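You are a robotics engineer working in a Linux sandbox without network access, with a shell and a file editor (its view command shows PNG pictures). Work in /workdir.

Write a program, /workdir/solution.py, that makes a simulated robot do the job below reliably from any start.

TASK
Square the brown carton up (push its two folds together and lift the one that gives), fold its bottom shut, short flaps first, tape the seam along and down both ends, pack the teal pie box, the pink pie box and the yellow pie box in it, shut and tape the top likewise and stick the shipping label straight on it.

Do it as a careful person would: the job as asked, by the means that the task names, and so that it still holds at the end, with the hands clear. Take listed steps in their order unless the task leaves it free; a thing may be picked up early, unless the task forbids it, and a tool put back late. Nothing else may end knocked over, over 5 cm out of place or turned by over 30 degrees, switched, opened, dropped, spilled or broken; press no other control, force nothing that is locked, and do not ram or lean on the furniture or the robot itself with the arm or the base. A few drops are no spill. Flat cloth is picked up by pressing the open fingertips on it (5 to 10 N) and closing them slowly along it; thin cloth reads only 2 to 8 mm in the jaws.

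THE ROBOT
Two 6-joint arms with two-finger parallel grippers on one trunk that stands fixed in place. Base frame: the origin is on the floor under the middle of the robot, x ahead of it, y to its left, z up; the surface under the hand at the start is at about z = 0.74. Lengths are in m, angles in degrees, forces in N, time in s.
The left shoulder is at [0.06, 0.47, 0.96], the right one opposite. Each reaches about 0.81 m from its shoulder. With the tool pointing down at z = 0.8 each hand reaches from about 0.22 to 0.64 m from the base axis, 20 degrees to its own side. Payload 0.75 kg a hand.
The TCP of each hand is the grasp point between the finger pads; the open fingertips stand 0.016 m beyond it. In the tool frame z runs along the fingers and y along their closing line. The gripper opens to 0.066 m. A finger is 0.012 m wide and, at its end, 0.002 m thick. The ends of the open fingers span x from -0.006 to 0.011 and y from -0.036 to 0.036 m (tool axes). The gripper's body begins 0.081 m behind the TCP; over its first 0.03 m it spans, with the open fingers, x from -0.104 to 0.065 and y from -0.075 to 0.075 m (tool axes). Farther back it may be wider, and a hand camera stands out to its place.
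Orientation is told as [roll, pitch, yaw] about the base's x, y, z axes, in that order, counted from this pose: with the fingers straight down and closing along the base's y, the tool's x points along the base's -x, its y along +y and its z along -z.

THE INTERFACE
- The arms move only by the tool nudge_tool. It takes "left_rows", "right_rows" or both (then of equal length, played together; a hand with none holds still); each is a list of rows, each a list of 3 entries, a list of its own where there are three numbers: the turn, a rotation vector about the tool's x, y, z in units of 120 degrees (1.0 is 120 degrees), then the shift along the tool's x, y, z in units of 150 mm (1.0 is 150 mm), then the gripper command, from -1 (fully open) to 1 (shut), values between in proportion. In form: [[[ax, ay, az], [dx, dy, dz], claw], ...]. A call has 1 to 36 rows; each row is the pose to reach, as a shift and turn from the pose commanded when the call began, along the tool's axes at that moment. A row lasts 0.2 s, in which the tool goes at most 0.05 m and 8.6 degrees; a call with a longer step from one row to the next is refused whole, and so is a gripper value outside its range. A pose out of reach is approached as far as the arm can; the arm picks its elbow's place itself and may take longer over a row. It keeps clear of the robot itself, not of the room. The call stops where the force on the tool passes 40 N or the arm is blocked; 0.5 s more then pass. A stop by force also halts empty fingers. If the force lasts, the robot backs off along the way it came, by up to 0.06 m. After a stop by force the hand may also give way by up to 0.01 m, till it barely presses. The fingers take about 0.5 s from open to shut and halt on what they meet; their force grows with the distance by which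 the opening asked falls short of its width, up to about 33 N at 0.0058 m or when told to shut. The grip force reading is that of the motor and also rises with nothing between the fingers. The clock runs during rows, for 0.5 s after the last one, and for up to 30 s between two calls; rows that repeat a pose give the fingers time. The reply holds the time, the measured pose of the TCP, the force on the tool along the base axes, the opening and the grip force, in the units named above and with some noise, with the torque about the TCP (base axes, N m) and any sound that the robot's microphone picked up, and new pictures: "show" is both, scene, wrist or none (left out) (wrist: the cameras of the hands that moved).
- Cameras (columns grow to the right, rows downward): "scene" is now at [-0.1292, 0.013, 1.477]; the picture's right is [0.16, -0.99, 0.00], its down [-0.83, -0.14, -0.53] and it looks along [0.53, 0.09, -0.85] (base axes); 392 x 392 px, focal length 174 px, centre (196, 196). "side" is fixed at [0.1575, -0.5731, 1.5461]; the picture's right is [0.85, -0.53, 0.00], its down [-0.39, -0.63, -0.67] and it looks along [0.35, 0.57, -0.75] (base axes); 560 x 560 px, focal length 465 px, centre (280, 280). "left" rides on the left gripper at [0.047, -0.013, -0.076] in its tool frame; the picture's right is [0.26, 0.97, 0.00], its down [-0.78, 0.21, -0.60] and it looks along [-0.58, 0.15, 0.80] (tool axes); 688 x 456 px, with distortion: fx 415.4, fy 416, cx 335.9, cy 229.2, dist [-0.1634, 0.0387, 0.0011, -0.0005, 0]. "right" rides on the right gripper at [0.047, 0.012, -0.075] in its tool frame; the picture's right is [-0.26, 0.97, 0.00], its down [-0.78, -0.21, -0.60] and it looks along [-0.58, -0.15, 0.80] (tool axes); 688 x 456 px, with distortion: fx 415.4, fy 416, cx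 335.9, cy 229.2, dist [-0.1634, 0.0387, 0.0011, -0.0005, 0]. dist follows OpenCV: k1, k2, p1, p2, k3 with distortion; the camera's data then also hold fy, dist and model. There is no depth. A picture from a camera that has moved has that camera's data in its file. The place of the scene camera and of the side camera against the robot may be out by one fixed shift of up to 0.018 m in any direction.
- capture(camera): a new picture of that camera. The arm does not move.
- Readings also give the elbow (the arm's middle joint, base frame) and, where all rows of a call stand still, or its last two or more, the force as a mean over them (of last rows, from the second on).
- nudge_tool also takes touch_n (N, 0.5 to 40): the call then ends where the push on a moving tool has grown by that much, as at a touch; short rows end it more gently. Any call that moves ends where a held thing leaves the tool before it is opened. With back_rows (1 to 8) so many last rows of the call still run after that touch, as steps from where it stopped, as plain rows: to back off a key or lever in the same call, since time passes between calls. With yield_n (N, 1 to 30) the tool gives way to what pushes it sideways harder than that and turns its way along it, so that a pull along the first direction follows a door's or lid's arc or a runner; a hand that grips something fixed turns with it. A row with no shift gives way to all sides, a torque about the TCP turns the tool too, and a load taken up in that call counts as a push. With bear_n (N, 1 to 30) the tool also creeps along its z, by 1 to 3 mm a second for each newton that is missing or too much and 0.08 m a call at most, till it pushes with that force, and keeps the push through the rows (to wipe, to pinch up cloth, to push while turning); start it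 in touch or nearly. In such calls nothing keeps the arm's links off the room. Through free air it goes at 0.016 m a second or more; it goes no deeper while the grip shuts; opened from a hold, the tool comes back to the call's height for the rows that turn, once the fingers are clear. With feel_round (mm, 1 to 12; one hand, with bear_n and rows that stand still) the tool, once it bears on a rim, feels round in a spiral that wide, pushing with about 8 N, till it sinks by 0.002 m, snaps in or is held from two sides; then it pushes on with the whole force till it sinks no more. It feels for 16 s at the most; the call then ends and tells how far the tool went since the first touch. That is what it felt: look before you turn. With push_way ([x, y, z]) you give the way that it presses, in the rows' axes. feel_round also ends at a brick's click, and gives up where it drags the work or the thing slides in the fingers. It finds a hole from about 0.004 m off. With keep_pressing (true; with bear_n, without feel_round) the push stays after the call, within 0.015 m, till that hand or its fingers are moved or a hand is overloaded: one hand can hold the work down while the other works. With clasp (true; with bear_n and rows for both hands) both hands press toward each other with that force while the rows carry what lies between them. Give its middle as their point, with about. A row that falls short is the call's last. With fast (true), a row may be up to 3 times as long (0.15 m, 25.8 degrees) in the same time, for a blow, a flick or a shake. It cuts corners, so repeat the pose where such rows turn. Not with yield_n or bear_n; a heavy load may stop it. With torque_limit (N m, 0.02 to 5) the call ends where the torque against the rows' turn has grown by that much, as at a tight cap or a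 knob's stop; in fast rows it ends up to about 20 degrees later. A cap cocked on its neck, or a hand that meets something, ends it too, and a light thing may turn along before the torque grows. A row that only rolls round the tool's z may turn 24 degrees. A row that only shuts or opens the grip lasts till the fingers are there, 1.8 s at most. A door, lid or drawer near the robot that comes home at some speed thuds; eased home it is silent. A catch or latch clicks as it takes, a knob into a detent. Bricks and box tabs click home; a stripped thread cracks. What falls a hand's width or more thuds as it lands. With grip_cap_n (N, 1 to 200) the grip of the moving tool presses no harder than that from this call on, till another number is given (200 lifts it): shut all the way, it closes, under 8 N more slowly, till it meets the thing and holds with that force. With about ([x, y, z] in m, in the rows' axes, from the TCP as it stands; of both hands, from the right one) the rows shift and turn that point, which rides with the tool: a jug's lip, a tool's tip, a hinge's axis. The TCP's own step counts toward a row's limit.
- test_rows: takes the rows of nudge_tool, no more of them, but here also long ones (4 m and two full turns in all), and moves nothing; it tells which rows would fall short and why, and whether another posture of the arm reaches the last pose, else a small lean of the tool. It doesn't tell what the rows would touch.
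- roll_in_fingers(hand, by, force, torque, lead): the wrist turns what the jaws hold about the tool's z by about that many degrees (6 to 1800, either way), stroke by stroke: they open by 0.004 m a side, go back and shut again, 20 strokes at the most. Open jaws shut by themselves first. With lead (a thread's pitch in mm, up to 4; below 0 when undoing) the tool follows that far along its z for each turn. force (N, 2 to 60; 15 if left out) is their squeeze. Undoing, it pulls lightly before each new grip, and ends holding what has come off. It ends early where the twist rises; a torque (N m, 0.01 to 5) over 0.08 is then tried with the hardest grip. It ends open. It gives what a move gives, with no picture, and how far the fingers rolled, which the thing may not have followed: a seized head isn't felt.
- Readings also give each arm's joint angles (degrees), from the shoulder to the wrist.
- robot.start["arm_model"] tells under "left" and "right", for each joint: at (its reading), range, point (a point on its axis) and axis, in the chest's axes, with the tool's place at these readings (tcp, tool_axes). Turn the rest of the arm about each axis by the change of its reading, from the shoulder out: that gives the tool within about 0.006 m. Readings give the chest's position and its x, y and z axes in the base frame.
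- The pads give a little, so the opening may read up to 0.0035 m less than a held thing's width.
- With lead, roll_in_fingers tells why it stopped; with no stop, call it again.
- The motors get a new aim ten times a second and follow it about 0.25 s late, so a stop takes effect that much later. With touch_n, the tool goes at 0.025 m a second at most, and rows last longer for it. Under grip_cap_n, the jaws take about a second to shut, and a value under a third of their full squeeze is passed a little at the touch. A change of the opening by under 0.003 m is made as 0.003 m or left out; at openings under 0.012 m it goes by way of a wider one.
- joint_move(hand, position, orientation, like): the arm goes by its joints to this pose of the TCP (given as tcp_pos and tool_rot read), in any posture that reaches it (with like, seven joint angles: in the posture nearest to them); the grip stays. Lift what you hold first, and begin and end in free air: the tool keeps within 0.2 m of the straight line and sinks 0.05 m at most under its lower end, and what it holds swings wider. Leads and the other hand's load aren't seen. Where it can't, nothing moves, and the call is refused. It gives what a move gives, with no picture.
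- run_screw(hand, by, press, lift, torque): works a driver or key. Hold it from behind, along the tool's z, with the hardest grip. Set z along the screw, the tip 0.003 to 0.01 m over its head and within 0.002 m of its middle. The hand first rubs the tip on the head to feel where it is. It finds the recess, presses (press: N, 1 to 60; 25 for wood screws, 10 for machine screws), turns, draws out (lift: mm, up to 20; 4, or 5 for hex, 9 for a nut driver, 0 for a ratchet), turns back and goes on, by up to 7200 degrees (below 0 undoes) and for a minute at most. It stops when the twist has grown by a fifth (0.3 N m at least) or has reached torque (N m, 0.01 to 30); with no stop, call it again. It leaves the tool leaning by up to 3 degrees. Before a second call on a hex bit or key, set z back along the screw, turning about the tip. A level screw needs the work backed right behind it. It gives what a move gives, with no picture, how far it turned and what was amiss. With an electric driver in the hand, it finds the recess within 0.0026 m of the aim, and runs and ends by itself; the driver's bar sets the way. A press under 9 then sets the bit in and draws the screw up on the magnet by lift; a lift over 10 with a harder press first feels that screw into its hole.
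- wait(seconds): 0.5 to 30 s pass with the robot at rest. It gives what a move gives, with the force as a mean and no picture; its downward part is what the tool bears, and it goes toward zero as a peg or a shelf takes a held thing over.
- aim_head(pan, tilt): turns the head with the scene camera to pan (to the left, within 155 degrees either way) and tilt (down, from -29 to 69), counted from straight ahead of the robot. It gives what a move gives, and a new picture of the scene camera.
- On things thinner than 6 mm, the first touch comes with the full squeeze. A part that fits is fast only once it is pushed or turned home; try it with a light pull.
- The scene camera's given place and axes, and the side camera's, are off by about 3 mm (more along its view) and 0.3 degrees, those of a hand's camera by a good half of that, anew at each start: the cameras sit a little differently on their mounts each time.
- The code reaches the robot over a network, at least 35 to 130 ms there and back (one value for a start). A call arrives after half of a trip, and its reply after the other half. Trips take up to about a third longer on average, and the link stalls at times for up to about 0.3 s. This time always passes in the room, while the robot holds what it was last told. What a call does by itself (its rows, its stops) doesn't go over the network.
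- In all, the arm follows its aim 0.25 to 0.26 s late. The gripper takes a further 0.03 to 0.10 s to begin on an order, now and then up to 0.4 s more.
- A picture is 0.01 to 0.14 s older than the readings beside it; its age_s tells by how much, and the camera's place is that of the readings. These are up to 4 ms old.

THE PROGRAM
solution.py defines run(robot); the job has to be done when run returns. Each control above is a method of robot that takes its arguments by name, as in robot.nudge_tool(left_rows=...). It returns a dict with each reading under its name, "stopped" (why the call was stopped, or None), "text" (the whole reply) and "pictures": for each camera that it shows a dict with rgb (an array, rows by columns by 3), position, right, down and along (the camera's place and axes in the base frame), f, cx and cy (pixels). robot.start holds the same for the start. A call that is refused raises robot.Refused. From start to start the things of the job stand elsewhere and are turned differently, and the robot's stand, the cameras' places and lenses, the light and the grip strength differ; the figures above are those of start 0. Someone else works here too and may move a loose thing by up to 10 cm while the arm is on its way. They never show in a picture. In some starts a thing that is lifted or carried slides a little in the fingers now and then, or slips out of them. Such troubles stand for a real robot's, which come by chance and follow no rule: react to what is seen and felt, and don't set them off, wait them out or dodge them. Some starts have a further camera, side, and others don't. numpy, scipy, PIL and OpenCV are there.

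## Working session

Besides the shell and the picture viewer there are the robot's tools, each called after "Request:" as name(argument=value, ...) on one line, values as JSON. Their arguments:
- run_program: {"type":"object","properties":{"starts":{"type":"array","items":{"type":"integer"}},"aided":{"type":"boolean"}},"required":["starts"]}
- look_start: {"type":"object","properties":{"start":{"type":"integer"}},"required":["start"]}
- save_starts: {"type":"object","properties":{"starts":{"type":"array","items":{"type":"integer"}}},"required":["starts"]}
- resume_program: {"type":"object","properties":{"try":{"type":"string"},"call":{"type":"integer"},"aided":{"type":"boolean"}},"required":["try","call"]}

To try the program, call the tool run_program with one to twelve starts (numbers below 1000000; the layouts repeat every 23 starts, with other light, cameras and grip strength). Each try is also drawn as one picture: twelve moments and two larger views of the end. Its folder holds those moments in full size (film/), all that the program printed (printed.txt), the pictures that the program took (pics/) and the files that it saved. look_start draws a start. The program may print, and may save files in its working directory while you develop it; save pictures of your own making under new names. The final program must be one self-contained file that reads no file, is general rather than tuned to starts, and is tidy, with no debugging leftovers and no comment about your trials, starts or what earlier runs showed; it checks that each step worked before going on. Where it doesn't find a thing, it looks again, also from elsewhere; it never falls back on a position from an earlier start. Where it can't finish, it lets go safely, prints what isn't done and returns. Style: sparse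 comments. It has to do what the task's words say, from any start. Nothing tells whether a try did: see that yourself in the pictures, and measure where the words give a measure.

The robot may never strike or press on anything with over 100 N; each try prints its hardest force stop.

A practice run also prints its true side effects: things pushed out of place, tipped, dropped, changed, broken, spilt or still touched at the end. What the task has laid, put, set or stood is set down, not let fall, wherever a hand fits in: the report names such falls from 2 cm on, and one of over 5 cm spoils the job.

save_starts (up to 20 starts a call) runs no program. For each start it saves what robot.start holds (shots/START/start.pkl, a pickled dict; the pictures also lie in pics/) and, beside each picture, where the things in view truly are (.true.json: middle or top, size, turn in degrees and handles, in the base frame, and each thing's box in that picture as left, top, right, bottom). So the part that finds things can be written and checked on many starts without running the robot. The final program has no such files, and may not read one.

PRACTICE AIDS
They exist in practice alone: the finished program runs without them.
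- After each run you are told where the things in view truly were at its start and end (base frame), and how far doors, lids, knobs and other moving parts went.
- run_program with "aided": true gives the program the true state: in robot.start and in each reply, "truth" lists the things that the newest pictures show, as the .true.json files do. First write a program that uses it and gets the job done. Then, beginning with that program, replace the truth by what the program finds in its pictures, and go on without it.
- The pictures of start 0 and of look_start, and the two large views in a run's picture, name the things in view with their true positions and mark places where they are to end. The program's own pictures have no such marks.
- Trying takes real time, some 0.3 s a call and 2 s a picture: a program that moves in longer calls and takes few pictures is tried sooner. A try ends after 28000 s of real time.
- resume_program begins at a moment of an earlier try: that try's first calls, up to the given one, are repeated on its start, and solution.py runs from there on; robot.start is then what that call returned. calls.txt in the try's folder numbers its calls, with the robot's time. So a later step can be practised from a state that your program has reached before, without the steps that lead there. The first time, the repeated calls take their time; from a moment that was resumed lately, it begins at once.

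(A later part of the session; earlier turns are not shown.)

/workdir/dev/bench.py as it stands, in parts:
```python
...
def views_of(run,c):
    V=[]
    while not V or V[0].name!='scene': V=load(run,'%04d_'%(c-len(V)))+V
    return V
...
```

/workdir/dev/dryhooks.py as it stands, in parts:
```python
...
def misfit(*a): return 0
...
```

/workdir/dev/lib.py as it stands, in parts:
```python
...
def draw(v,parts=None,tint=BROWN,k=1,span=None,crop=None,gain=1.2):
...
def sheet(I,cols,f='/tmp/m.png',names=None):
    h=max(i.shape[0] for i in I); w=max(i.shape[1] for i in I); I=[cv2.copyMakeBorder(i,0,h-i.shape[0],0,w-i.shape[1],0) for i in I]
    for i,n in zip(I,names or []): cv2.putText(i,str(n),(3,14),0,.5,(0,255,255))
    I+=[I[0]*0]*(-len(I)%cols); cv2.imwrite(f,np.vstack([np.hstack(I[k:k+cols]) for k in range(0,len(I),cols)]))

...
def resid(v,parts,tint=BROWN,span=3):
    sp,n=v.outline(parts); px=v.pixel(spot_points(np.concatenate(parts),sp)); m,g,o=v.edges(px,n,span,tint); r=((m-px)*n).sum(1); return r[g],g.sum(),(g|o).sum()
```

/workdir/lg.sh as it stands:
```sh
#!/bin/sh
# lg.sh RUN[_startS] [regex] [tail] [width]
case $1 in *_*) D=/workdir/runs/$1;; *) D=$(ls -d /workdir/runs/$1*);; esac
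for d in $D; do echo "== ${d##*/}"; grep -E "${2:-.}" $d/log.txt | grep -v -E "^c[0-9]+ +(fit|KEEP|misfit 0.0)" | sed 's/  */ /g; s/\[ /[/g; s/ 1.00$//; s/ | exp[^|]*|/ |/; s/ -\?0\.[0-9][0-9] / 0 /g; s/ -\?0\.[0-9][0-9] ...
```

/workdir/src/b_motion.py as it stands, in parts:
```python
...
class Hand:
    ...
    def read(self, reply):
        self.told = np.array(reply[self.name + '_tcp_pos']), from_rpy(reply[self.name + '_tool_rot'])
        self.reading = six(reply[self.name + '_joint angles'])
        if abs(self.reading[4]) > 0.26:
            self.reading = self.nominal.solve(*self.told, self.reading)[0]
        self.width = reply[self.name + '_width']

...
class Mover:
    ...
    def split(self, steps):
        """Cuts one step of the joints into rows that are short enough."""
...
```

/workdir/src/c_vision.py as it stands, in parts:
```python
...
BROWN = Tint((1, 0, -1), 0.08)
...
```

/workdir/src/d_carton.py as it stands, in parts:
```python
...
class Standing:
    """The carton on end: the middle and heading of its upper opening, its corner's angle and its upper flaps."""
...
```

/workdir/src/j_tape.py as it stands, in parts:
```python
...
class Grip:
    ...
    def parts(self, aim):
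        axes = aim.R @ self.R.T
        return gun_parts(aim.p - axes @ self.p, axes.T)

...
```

```bash
cd /workdir && cat dev/lib.py dev/bench.py bench.sh dev/dryhooks.py dry.sh; ls runs | tail -20 | tr '\n' ' '
```

```text
import sys,glob,pickle,os,time
sys.path.insert(0,'/workdir/dev'); from truths import truths
for _f in sorted(glob.glob('/workdir/src/*.py')): exec(compile(open(_f).read(),_f,'exec'))
np.set_printoptions(precision=4,suppress=True,linewidth=200)
def shot(s):
    st=pickle.load(open('/workdir/shots/%d/start.pkl'%s,'rb')); hs=[Hand(h,st) for h in HANDS]; v=View('scene',st['pictures']['scene'])
    sp=[h.spheres() for h in hs]; v.balance(table_white([v]),np.concatenate([a for a,_ in sp]),np.concatenate([r for _,r in sp])); return st,v
def draw(v,parts=None,tint=BROWN,k=1,span=None,crop=None,gain=1.2):
    im=np.clip(v.rgb[...,::-1]*gain,0,255).astype(np.uint8); im[v.hidden>0.5,0]=120
    im=cv2.resize(im,None,fx=k,fy=k,interpolation=cv2.INTER_CUBIC); P=lambda p:tuple(int(round(((c+0.5)*k-0.5)*16)) for c in p)
    if parts is not None and v.depth(np.concatenate(parts)).min()>0.02:
        sp,n=v.outline(parts)
        if len(sp):
            px=v.pixel(spot_points(np.concatenate(parts),sp)); m,g,o=v.edges(px,n,span or v.blur*1.5,tint)
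            for a,b,c,d in zip(px,m,g,o):
                cv2.circle(im,P(a),20,(0,255,0) if c else (0,0,255) if d else (255,255,0),-1,cv2.LINE_AA,4)
                if c: cv2.line(im,P(a),P(b),(255,0,255),1,cv2.LINE_AA,4)
    if crop is not None:
        c=v.pixel(crop[0]); x,y=int(c[0]*k),int(c[1]*k); w,h=crop[1]; im=cv2.copyMakeBorder(im,h,h,w,w,0)[y+h//2:y+h//2+h,x+w//2:x+w//2+w]
    return im
def sheet(I,cols,f='/tmp/m.png',names=None):
    h=max(i.shape[0] for i in I); w=max(i.shape[1] for i in I); I=[cv2.copyMakeBorder(i,0,h-i.shape[0],0,w-i.shape[1],0) for i in I]
    for i,n in zip(I,names or []): cv2.putText(i,str(n),(3,14),0,.5,(0,255,255))
    I+=[I[0]*0]*(-len(I)%cols); cv2.imwrite(f,np.vstack([np.hstack(I[k:k+cols]) for k in range(0,len(I),cols)]))

def load(run,pat=''):
    V=[]
    for f in sorted(glob.glob('/workdir/runs/%s/v/*%s*.pkl'%(run,pat))):
        d=pickle.load(open(f,'rb')); v=View.__new__(View); v.__dict__.update(d['view']); v.rgb=cv2.imdecode(v.rgb,1); v.hidden=np.zeros(v.rgb.shape[:2],np.float32); v.truth=d['truth']; v.file=os.path.basename(f); v.carton=d['carton']; v.white=d['white']
        if not hasattr(v,'arms'):
            b=state(run,'cal'); v.arms=[]
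            if v.name in HANDS: h=b.hands[v.name]; h.reading=v.reading; b.place(v); v.arms=h.bodies()
        if v.name in v.white: v.balance(v.white[v.name])
        V.append(v)
    return V
def unpack_state(o):
    if isinstance(o, tuple) and len(o) == 3 and isinstance(o[0], str) and o[0] == '@':
        c = globals()[o[1]]; x = c.__new__(c); x.__dict__.update(unpack_state(o[2])); return x
    if isinstance(o, dict): return {k: unpack_state(v) for k, v in o.items()}
    return o
def state(run,name):
    n,d=pickle.load(open('/workdir/runs/%s/%s.state'%(run,name),'rb')); bot=Bot.__new__(Bot); bot.__dict__.update(unpack_state(d)); bot.left,bot.right=bot.hands['left'],bot.hands['right']
    import copy
    for h in bot.hands.values():
        if not hasattr(h,'nominal'): h.arm.base=np.eye(3); h.nominal=copy.deepcopy(h.arm)
    return bot
def resid(v,parts,tint=BROWN,span=3):
    sp,n=v.outline(parts); px=v.pixel(spot_points(np.concatenate(parts),sp)); m,g,o=v.edges(px,n,span,tint); r=((m-px)*n).sum(1); return r[g],g.sum(),(g|o).sum()
exec(open('/workdir/dev/lib.py').read())
import re
PAR=eval(os.environ.get('PAR','0'))
def cases(runs):
    out=[]
    for run in runs:
        L=open('/workdir/runs/%s/log.txt'%run).read(); b=state(run,'calibrate'); al=None
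        if not hasattr(b,'align'):
            t=[v.truth['C'][0] for v in load(run,'calibrate_scene') if 'C' in v.truth][0]; al=(np.r_[t['centre'][:2],0],b.carton.yaw-t['yaw'],np.r_[b.carton.values[:2],0])
        for m in re.finditer(r'c(\d+) look (\S+) s\S* \| exp (.*?) \| got (.*?) \| true (.*)',L):
            if 'None' in m[5]: continue
            e,t=[np.array([float(x) for x in m[i].split()]) for i in (3,5)]; e[:2]/=1e3; t[:2]/=1e3; t=t[:-1]; c=int(m[1])
            if len(e)!=len(t): continue
            if al: t[:2]=(about(Z,al[1])@(np.r_[t[:2],0]-al[0])+al[2])[:2]; t[2]+=al[1]
            inv=m[2] in ('turn_over','bottom_shorts','bring_to_work','shut_tape')
            out.append((run,c,m[2],Lying(*e) if len(e)==4 else Standing(*e,inverted=inv),t))
    return out
def views_of(run,c):
    V=[]
    while not V or V[0].name!='scene': V=load(run,'%04d_'%(c-len(V)))+V
    return V
if __name__=='__main__':
    E=[]
    for run,c,tag,g,t in cases(sys.argv[1:]):
        if norm(t[:2]-g.values[:2])>.05: continue
        s,C=recognise(views_of(run,c),g); e=np.r_[(np.array(C.values)-t)*np.r_[1e3,1e3,np.ones(len(t)-2)],np.zeros(8-len(t))]; E.append(np.r_[e,s])
        if (abs(e)>[4,4,2,3,6,6,12,12]).any() or s<.5: print(run[1:3]+'_'+run[9:],c,tag[:9],'%.2f'%s,*np.nan_to_num(e).round().astype(int))
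    print('rms',np.sqrt(np.nanmean(np.square(E),0)).round(2),len(E))
#!/bin/sh
cd /workdir; export OMP_NUM_THREADS=1; (python3 dev/bench.py 073_start13 073_start5 072_start9 > /tmp/a.txt 2>&1 & python3 dev/bench.py 073_start1 073_start22 071_start2 2>&1; wait; cat /tmp/a.txt)
import traceback
BOT=[None]; WORST={}
_init=Bot.__init__
def __init__(s,r): _init(s,r); BOT[0]=s
Bot.__init__=__init__
View.balance=lambda s,w:None
def table_white(v): return 1
def table_edge(v): return LAY['edge']
def fit(shape,guess,spread,*a,**k): return Fit(np.array(guess,float),np.array(spread)*0.1,1.0,200)
def misfit(*a): return 0
vacated=misfit
def scan_flaps(v,c,e): return c
import os
if os.environ.get('PITCH'):
    def measure_grip(bot): return Grip(float(os.environ['PITCH']))
def find(view,kind,*a):
    if kind is FLAT: t=TT['brown carton'][0]; return np.r_[t['centre'][:2],t['yaw']]
    if kind is GUN: return LAY['gun']
    if kind is LABEL: t=TT['shipping label'][0]; return np.r_[np.array(t['centre'][:2])-heading(t['yaw']+90)[:2]*0.057,t['yaw']+90]
    P=sorted(TT['pie box'],key=lambda t:norm(t['centre'][:2]-LAY['pies']['teal'][:2])); t=P[list(PIES.values()).index(kind)]; return np.r_[t['centre'][:2],t['yaw']%180]
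def dry_width(h):
    if h.w: return h.w
    n=[f.name for f in traceback.extract_stack()]
    return 0.022 if 'take_gun' in n or h.weight>1.5 else 0.047 if 'pack_pie' in n else 0.0023
def touch(s,depth=0,**aims):
    s.go(**aims); return [ZERO]*len(aims)
Bot.touch=touch
def dry_text(): return ''
def _where():
    fs=[f for f in traceback.extract_stack() if f.filename=='solution.py']; tr=any(f.name=='travel' for f in fs)
    fs=[f for f in fs if f.name not in('go','follow','swing','jump','settle','grip','attempt','wrapped','travel','face','touch','withdraw','pinch','let_go','play','dab','_short')]
    if fs[-1].name=='run' and len(fs)>1: fs.pop()
    return ('T/' if tr else '')+'%s:%d%s'%(fs[-1].name[:9],fs[-1].lineno,'b' if TAG[0].endswith('2') else '')
def _check(bot,paths):
    w=_where(); n=max(map(len,paths.values())); first=True
    def bad(k,v,lim):
        if v<lim: WORST.setdefault(w,{})[k]=min(WORST.get(w,{}).get(k,9),v)
    for i in sorted({*range(0,n,2),n-1}):
        B={}
        for name,h in bot.hands.items():
            q,wd,_=paths[name][min(i,len(paths[name])-1)] if name in paths else (h.q,None,0); old=h.w; h.w=old if wd is None else wd; ld=h.load; h.load=ld[:0]; B[name]=h.balls(q); h.w=old; h.load=ld
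            if name not in paths: continue
            bad(name[0]+'lim%d'%(h.arm.room(q).argmin()+1),h.arm.room(q).min(),0.08); bad(name[0]+'sing',abs(q[4]),0.1)
            for k,t in bot.things.items(): bad(name[0]+':'+k,clearance(B[name],t),-0.006 if k=='table' else 0.004)
            if bot.carton and (w.startswith('T/') or 'pie' in w) and i: bad(name[0]+':carton',clearance(B[name],bot.carton.parts()),0.008 if w[0]=='T' else 0.002)
        (a,r),(b,s)=B.values(); bad('arms',(np.linalg.norm(a[::2,None]-b[::2],axis=-1)-r[::2,None]-s[::2]).min(),0.02)
_run=Mover.run; _jump=Mover.jump
def _r(s,paths,**o): _check(s,paths); _run(s,paths,**o)
def _j(s,h,q):
    ok=WORST.copy(); _check(s,{h.name:[(v,None,0) for v in np.linspace(h.q,q,16)]}); WORST.get(_where(),{}).pop(h.name[0]+'sing',0); _jump(s,h,q)
Mover.run=_r; Mover.jump=_j
def dry_report(): return [k+' '+' '.join('%s %.0f'%(a,b*1e3) for a,b in v.items()) for k,v in WORST.items() if v]

def _short(h,aims):
    w=_where()
    for a in aims:
        d=norm(h.arm.pose(h.arm.solve(a.p,a.R,h.q)[0])[0]-a.p)
        if d>0.0015: WORST.setdefault(w,{})[h.name[0]+'short']=max(WORST.get(w,{}).get(h.name[0]+'short',0),d)
_follow=Mover.follow; _travel=Bot.travel
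def follow(s,options=None,**paths):
    for n,p in paths.items(): _short(s.hands[n],p)
    _follow(s,options,**paths)
def travel(s,name,aim,then=()): _short(s.hands[name],[aim]); _travel(s,name,aim,then)
Mover.follow=follow; Bot.travel=travel
#!/bin/sh
cd /workdir; (python3 dev/dry2.py $(seq 0 2 22) > /tmp/d0.txt 2>&1 & python3 dev/dry2.py $(seq 1 2 22) > /tmp/d1.txt 2>&1; wait); cat /tmp/d0.txt /tmp/d1.txt | grep -v "^The carton" | python3 dev/agg.py
068_start2 068_start22 068_start9 069_start0 069_start2 069_start22 070_start2 071_start2 071_start22 071_start9 072_start22 072_start9 073_start1 073_start13 073_start22 073_start5 074_start3 074_start6 074_start7 074_start8 
```

```bash
cd /workdir; ls runs/074_start3 runs/074_start3/v | tr '\n' ' ' | cut -c1-3500
```

```text
runs/074_start3: bottom_shorts.state bring_to_work.state calibrate.state calls.txt film film.png find_things.state log.txt moves.txt open_for_packing.state pack_pies.state pics printed.txt ready_top.state shut_tape.state solution.py square_up.state top_shorts.state turn_back.state turn_over.state v  runs/074_start3/v: 0006_calibrate_scene.pkl 0009_calibrate_left.pkl 0012_calibrate_left.pkl 0015_calibrate_left.pkl 0018_calibrate_left.pkl 0021_calibrate_left.pkl 0024_calibrate_left.pkl 0027_calibrate_left.pkl 0031_calibrate_right.pkl 0034_calibrate_right.pkl 0037_calibrate_right.pkl 0040_calibrate_right.pkl 0043_calibrate_right.pkl 0046_calibrate_right.pkl 0049_calibrate_right.pkl 0051_calibrate_scene.pkl 0053_find_things_right.pkl 0055_find_things_left.pkl 0057_find_things_left.pkl 0060_square_up_scene.pkl 0072_square_up_scene.pkl 0073_square_up_left.pkl 0074_square_up_right.pkl 0078_square_up_scene.pkl 0104_square_up_scene.pkl 0105_square_up_left.pkl 0106_square_up_right.pkl 0108_square_up_scene.pkl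 0112_square_up_scene.pkl 0113_square_up_right.pkl 0131_square_up_scene.pkl 0132_square_up_left.pkl 0133_square_up_right.pkl 0135_turn_over_scene.pkl 0145_turn_over_scene.pkl 0146_turn_over_left.pkl 0147_turn_over_right.pkl 0149_bottom_shorts_scene.pkl 0169_bottom_shorts_scene.pkl 0170_bottom_shorts_left.pkl 0171_bottom_shorts_right.pkl 0173_bottom_shorts_scene.pkl 0192_bottom_shorts_scene.pkl 0193_bottom_shorts_left.pkl 0194_bottom_shorts_right.pkl 0196_bring_to_work_scene.pkl 0205_bring_to_work_scene.pkl 0206_bring_to_work_left.pkl 0207_bring_to_work_right.pkl 0209_shut_tape_scene.pkl 0230_shut_tape_scene.pkl 0231_shut_tape_left.pkl 0244_shut_tape_scene.pkl 0245_shut_tape_right.pkl 0247_shut_tape_right.pkl 0249_shut_tape_right.pkl 0257_shut_tape_right.pkl 0258_shut_tape_scene.pkl 0300_shut_tape_scene.pkl 0301_shut_tape_left.pkl 0302_shut_tape_right.pkl 0305_turn_back_scene.pkl 0319_turn_back_scene.pkl 0320_turn_back_left.pkl 0321_turn_back_right.pkl 0323_open_for_packing_left.pkl 0325_open_for_packing_scene.pkl 0337_open_for_packing_scene.pkl 0338_open_for_packing_left.pkl 0339_open_for_packing_right.pkl 0341_open_for_packing_scene.pkl 0358_open_for_packing_scene.pkl 0359_open_for_packing_left.pkl 0360_open_for_packing_right.pkl 0362_pack_pies_scene.pkl 0363_pack_pies_right.pkl 0365_pack_pies_left.pkl 0376_pack_pies_scene.pkl 0386_pack_pies_scene.pkl 0387_pack_pies_right.pkl 0389_pack_pies_left.pkl 0396_pack_pies_scene.pkl 0406_pack_pies_scene.pkl 0407_pack_pies_right.pkl 0412_pack_pies_scene.pkl 0413_pack_pies_left.pkl 0414_pack_pies_right.pkl 0416_open_for_packing_left.pkl 0418_pack_pies_scene.pkl 0419_pack_pies_right.pkl 0421_pack_pies_left.pkl 0438_pack_pies_scene.pkl 0439_pack_pies_left.pkl 0440_pack_pies_right.pkl 0442_open_for_packing_left.pkl 0444_pack_pies_scene.pkl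 0445_pack_pies_right.pkl 0447_pack_pies_left.pkl 0453_pack_pies_scene.pkl 0464_ready_top_scene.pkl 0465_ready_top_left.pkl 0466_ready_top_right.pkl 0468_ready_top_scene.pkl 0484_ready_top_scene.pkl 0485_ready_top_left.pkl 0486_ready_top_right.pkl 0488_ready_top_scene.pkl 0498_ready_top_scene.pkl 0499_ready_top_left.pkl 0500_ready_top_right.pkl 0503_top_shorts_scene.pkl 0513_top_shorts_scene.pkl 0514_top_shorts_left.pkl 0515_top_shorts_right.pkl 0517_shut_tape2_scene.pkl 0538_shut_tape2_scene.pkl 0539_shut_tape2_left.pkl 0551_shut_tape2_scene.pkl 0552_shut_tape2_right.pkl 0554_shut_tape2_right.pkl 0556_shut_tape2_right.pkl 
```

```bash
cd /workdir && for s in 3 6 7; do ./lg.sh 074_start$s 'look (open|pack|ready|top|shut_tape2|turn_back)|TROUBLE|vacated' 30 150; done
```

```text
== 074_start3
c321 look turn_back s0.86 | got 385 -110 70 92 2 0 2 0 | true 386 -111 70 93 1 0 1 -0
c339 look open_for_packing s0.70 | got 346 -44 0 93 2 0 2 0 | true 346 -44 0 93 1 0 1 -0
c360 look open_for_packing s0.69 | got 345 -40 0 92 -48 2 2 0 | true 346 -43 0 93 -46 0 1 -0
c363 look pack_pies s0.54,0.45,0.53,0.53,0.45,0.53,0.20,0.17,0.44,-0.06,0.01,0.44,0.56,-0.16,-0.17 | got 345 -41 0 91 -45 0 3 0 | true 346 -43 0 93 -4
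c387 look pack_pies s0.38,0.36,0.25,0.36,0.00,-0.04,-0.25,-0.43,-0.43,-0.43 | got 344 -41 0 92 -48 0 2 2 | true 345 -43 0 93 -46 0 1 -0
c407 look pack_pies s0.29,0.19,0.29,0.30,0.19,0.29,-0.06,-0.31,-0.50,-0.69,-0.51 | got 344 -41 0 92 -48 0 2 2 | true 345 -43 0 93 -46 0 1 -0
c407 TROUBLE pack_pies the carton was not recognised [1977, 1950, 2188, 1243]
c414 look pack_pies s0.48,0.48,0.12,0.31,0.48,-0.16,-0.62,-0.73,-0.40 | got 344 -41 0 92 -48 2 2 2 | true 345 -43 0 93 -46 0 1 -0
c419 look pack_pies s0.31,0.20,0.31,0.31,0.20,0.31,-0.03,-0.29,-0.49,-0.68,-0.48 | got 332 -41 0 100 -47 0 0 2 | true 345 -43 0 93 -46 0 1 -0
c430 TROUBLE pack_pies the fingers missed the yellow pie box [1977, 1951, 1941]
c440 look pack_pies s0.49,0.49,0.11,0.49,-0.14,-0.64,-0.67,-0.65 | got 345 -41 0 92 -48 0 2 0 | true 345 -43 0 93 -46 0 1 -0
c445 look pack_pies s0.33,0.21,0.31,0.32,0.21,0.31,-0.05,-0.27,-0.49,-0.74,-0.75 | got 332 -41 0 101 -47 0 0 2 | true 345 -43 0 93 -46 0 1 -0
c466 look ready_top s0.50,0.50,0.17,0.49,-0.12,-0.57,-0.64,-0.65 | got 342 -40 0 92 -48 2 2 0 | true 343 -42 0 93 -46 0 1 -0
c486 look ready_top s0.51,0.51,0.51,0.21,0.51,-0.09,-0.23,-0.22 | got 340 -41 0 93 -4 0 0 2 | true 342 -42 0 93 -4 1 1 -0
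c500 look ready_top s0.69 | got 394 -114 -28 93 -4 2 2 0 | true 395 -113 -28 93 -4 1 1 -0
c515 look top_shorts s0.74,0.73,0.73 | got 395 -111 151 92 0 -8 58 64 | true 394 -112 152 93 0 -8 64 64
c539 look shut_tape2 s0.81 | got 392 -110 150 93 90 -8 89 89 | true 393 -109 150 93 90 -8 90 90
c552 look shut_tape2 s0.94 | got 393 -107 150 93 90 90 89 89 | true 394 -108 150 93 90 90 90 90
c560 TROUBLE shut_tape2 a move was stopped: row 10 (right hand): the held thing left the tool[1809, 1734]
== 074_start6
c79 vacated 0.009
c256 TROUBLE shut_tape a move was stopped: row 5 (right hand): the held thing left the tool[1809, 1734]
c386 look turn_back s0.79 | got 406 -111 69 93 2 -2 0 0 | true 406 -109 70 93 1 0 0 0
c403 look open_for_packing s0.64 | got 377 -40 0 92 2 -2 2 0 | true 376 -39 0 93 2 0 0 0
c428 look open_for_packing s0.68 | got 375 -37 0 92 -48 0 0 2 | true 376 -38 0 93 -46 -2 0 0
c431 look pack_pies s0.48,0.48,0.12,0.30,0.35,-0.01,-0.22,-0.27,-0.23 | got 376 -37 0 92 -48 0 0 0 | true 376 -38 0 93 -46 -2 0 0
c453 look pack_pies s0.39,0.39,-0.12,-0.47,-0.57,-0.57,-0.58 | got 375 -38 0 92 -48 0 0 0 | true 375 -38 0 93 -46 -2 0 0
c481 look pack_pies s0.34,0.34,-0.18,-0.51,-0.55,-0.61,-0.64 | got 374 -38 0 93 -48 -2 0 0 | true 375 -38 0 93 -46 -2 0 0
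c505 look ready_top s0.49,0.49,0.08,0.48,-0.46,-0.65,-0.72,-0.72 | got 375 -38 0 92 -48 0 0 2 | true 376 -39 0 93 -46 -2 0 0
c527 look ready_top s0.49,0.49,0.50,0.15,0.49,-0.18,-0.29,-0.21 | got 376 -38 0 92 -4 0 0 0 | true 375 -38 0 93 -3 0 0 0
c540 look ready_top s0.56,0.56,0.56,-0.37,-0.61,-0.65,-0.60 | got 396 -113 -29 93 -6 2 2 0 | true 395 -112 -29 93 -4 0 0 0
c555 look top_shorts s0.65,0.65 | got 396 -111 151 93 2 -8 58 64 | true 394 -110 151 93 0 -7 63 64
c576 TROUBLE shut_tape2 a move was stopped: row 3 (left hand): the force on the tool passed its limit at 40 N (the readings [1806, 1652]
c592 look shut_tape2 s-0.22,0.60,0.79,-0.47,-0.46,0.78,0.79,0.37,0.80,0.55,0.79 | got 413 -75 126 92 32 -8 89 89 | true 413 -74 126 93 31 -7 88 81
c607 look ready_top s0.68 | got 398 -114 -30 92 -10 32 89 89 | true 396 -113 -30 93 -8 32 81 88
c609 vacated 0.034
c609 TROUBLE shut_tape2 the carton has been moved [1806, 1635, 1412, 1256]
== 074_start7
c328 look turn_back s0.78 | got 384 -111 70 93 2 0 0 0 | true 385 -111 70 93 0 0 0 -0
c343 look open_for_packing s0.65 | got 343 -41 0 93 2 0 0 2 | true 344 -41 0 93 2 0 0 -0
c362 look open_for_packing s0.60 | got 344 -38 0 92 -46 2 0 2 | true 345 -40 0 93 -46 0 0 -0
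c365 look pack_pies s0.47,0.43,0.53,0.37,0.18,0.20,0.36,0.09,0.34,-0.26,-0.07,-0.09 | got 335 -38 0 96 -46 0 18 6 | true 345 -40 0 93 -46 0 0 -0
c389 look pack_pies s0.20,0.23,0.23,0.06,0.21,-0.10,-0.52,-0.56,-0.71 | got 335 -38 0 96 -46 0 18 6 | true 346 -40 0 93 -46 0 0 -0
c389 TROUBLE pack_pies the carton was not recognised [1977, 1950, 2188, 1243]
c396 look pack_pies s0.42,0.42,0.42,0.42,0.19,0.40,0.42,-0.03,-0.50,-0.56,-0.61 | got 344 -38 0 92 -46 0 0 0 | true 346 -40 0 93 -46 0 0 -0
c401 look pack_pies s0.25,0.25,0.17,0.33,0.17,0.01,-0.03,-0.14,-0.46,-0.65,-0.68 | got 344 -38 0 92 -46 0 0 0 | true 345 -40 0 93 -46 0 0 -0
c401 TROUBLE pack_pies the carton was not recognised [1977, 1950, 2188, 1243]
c408 look pack_pies s0.41,0.41,0.15,0.24,-0.04,-0.56,-0.65,-0.67 | got 344 -38 0 92 -46 2 0 2 | true 346 -40 0 93 -46 0 0 -0
c413 look pack_pies s0.34,0.16,0.20,0.33,0.15,0.01,-0.02,-0.13,-0.44,-0.63,-0.67 | got 344 -38 0 92 -46 2 0 2 | true 345 -40 0 93 -46 0 0 -0
c413 TROUBLE pack_pies the carton was not recognised [1977, 1950, 2188, 1243]
```

```bash
cd /workdir && cat > /tmp/a.py <<'E'
exec(open('/workdir/dev/bench.py').read().split("if __name__")[0])
I=[]
for run,c,val in (('074_start3',414,(.345,-.042,0,93,-46,0,1,0)),('074_start7',408,(.345,-.040,0,93,-46,0,0,0))):
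    V=views_of(run,c); C=Standing(*val,inverted=False)
    for v in V:
        k=1.16 if v.name=='scene' else 1
        im=draw(v,C.parts(),k=k if v.name!='scene' else 2.5,crop=(C.centre,(520,440))); I.append(im)
        print(v.name, round(misfit(v,C.parts(),BROWN),3), resid(v,C.parts())[1:])
sheet(I,3)
E
python3 /tmp/a.py
```

```text
scene 0.245 (np.int64(138), np.int64(210))
left 0.08 (np.int64(137), np.int64(137))
right 0.13 (np.int64(83), np.int64(95))
scene 0.284 (np.int64(165), np.int64(226))
left 0.045 (np.int64(141), np.int64(147))
right 0.094 (np.int64(92), np.int64(100))
```

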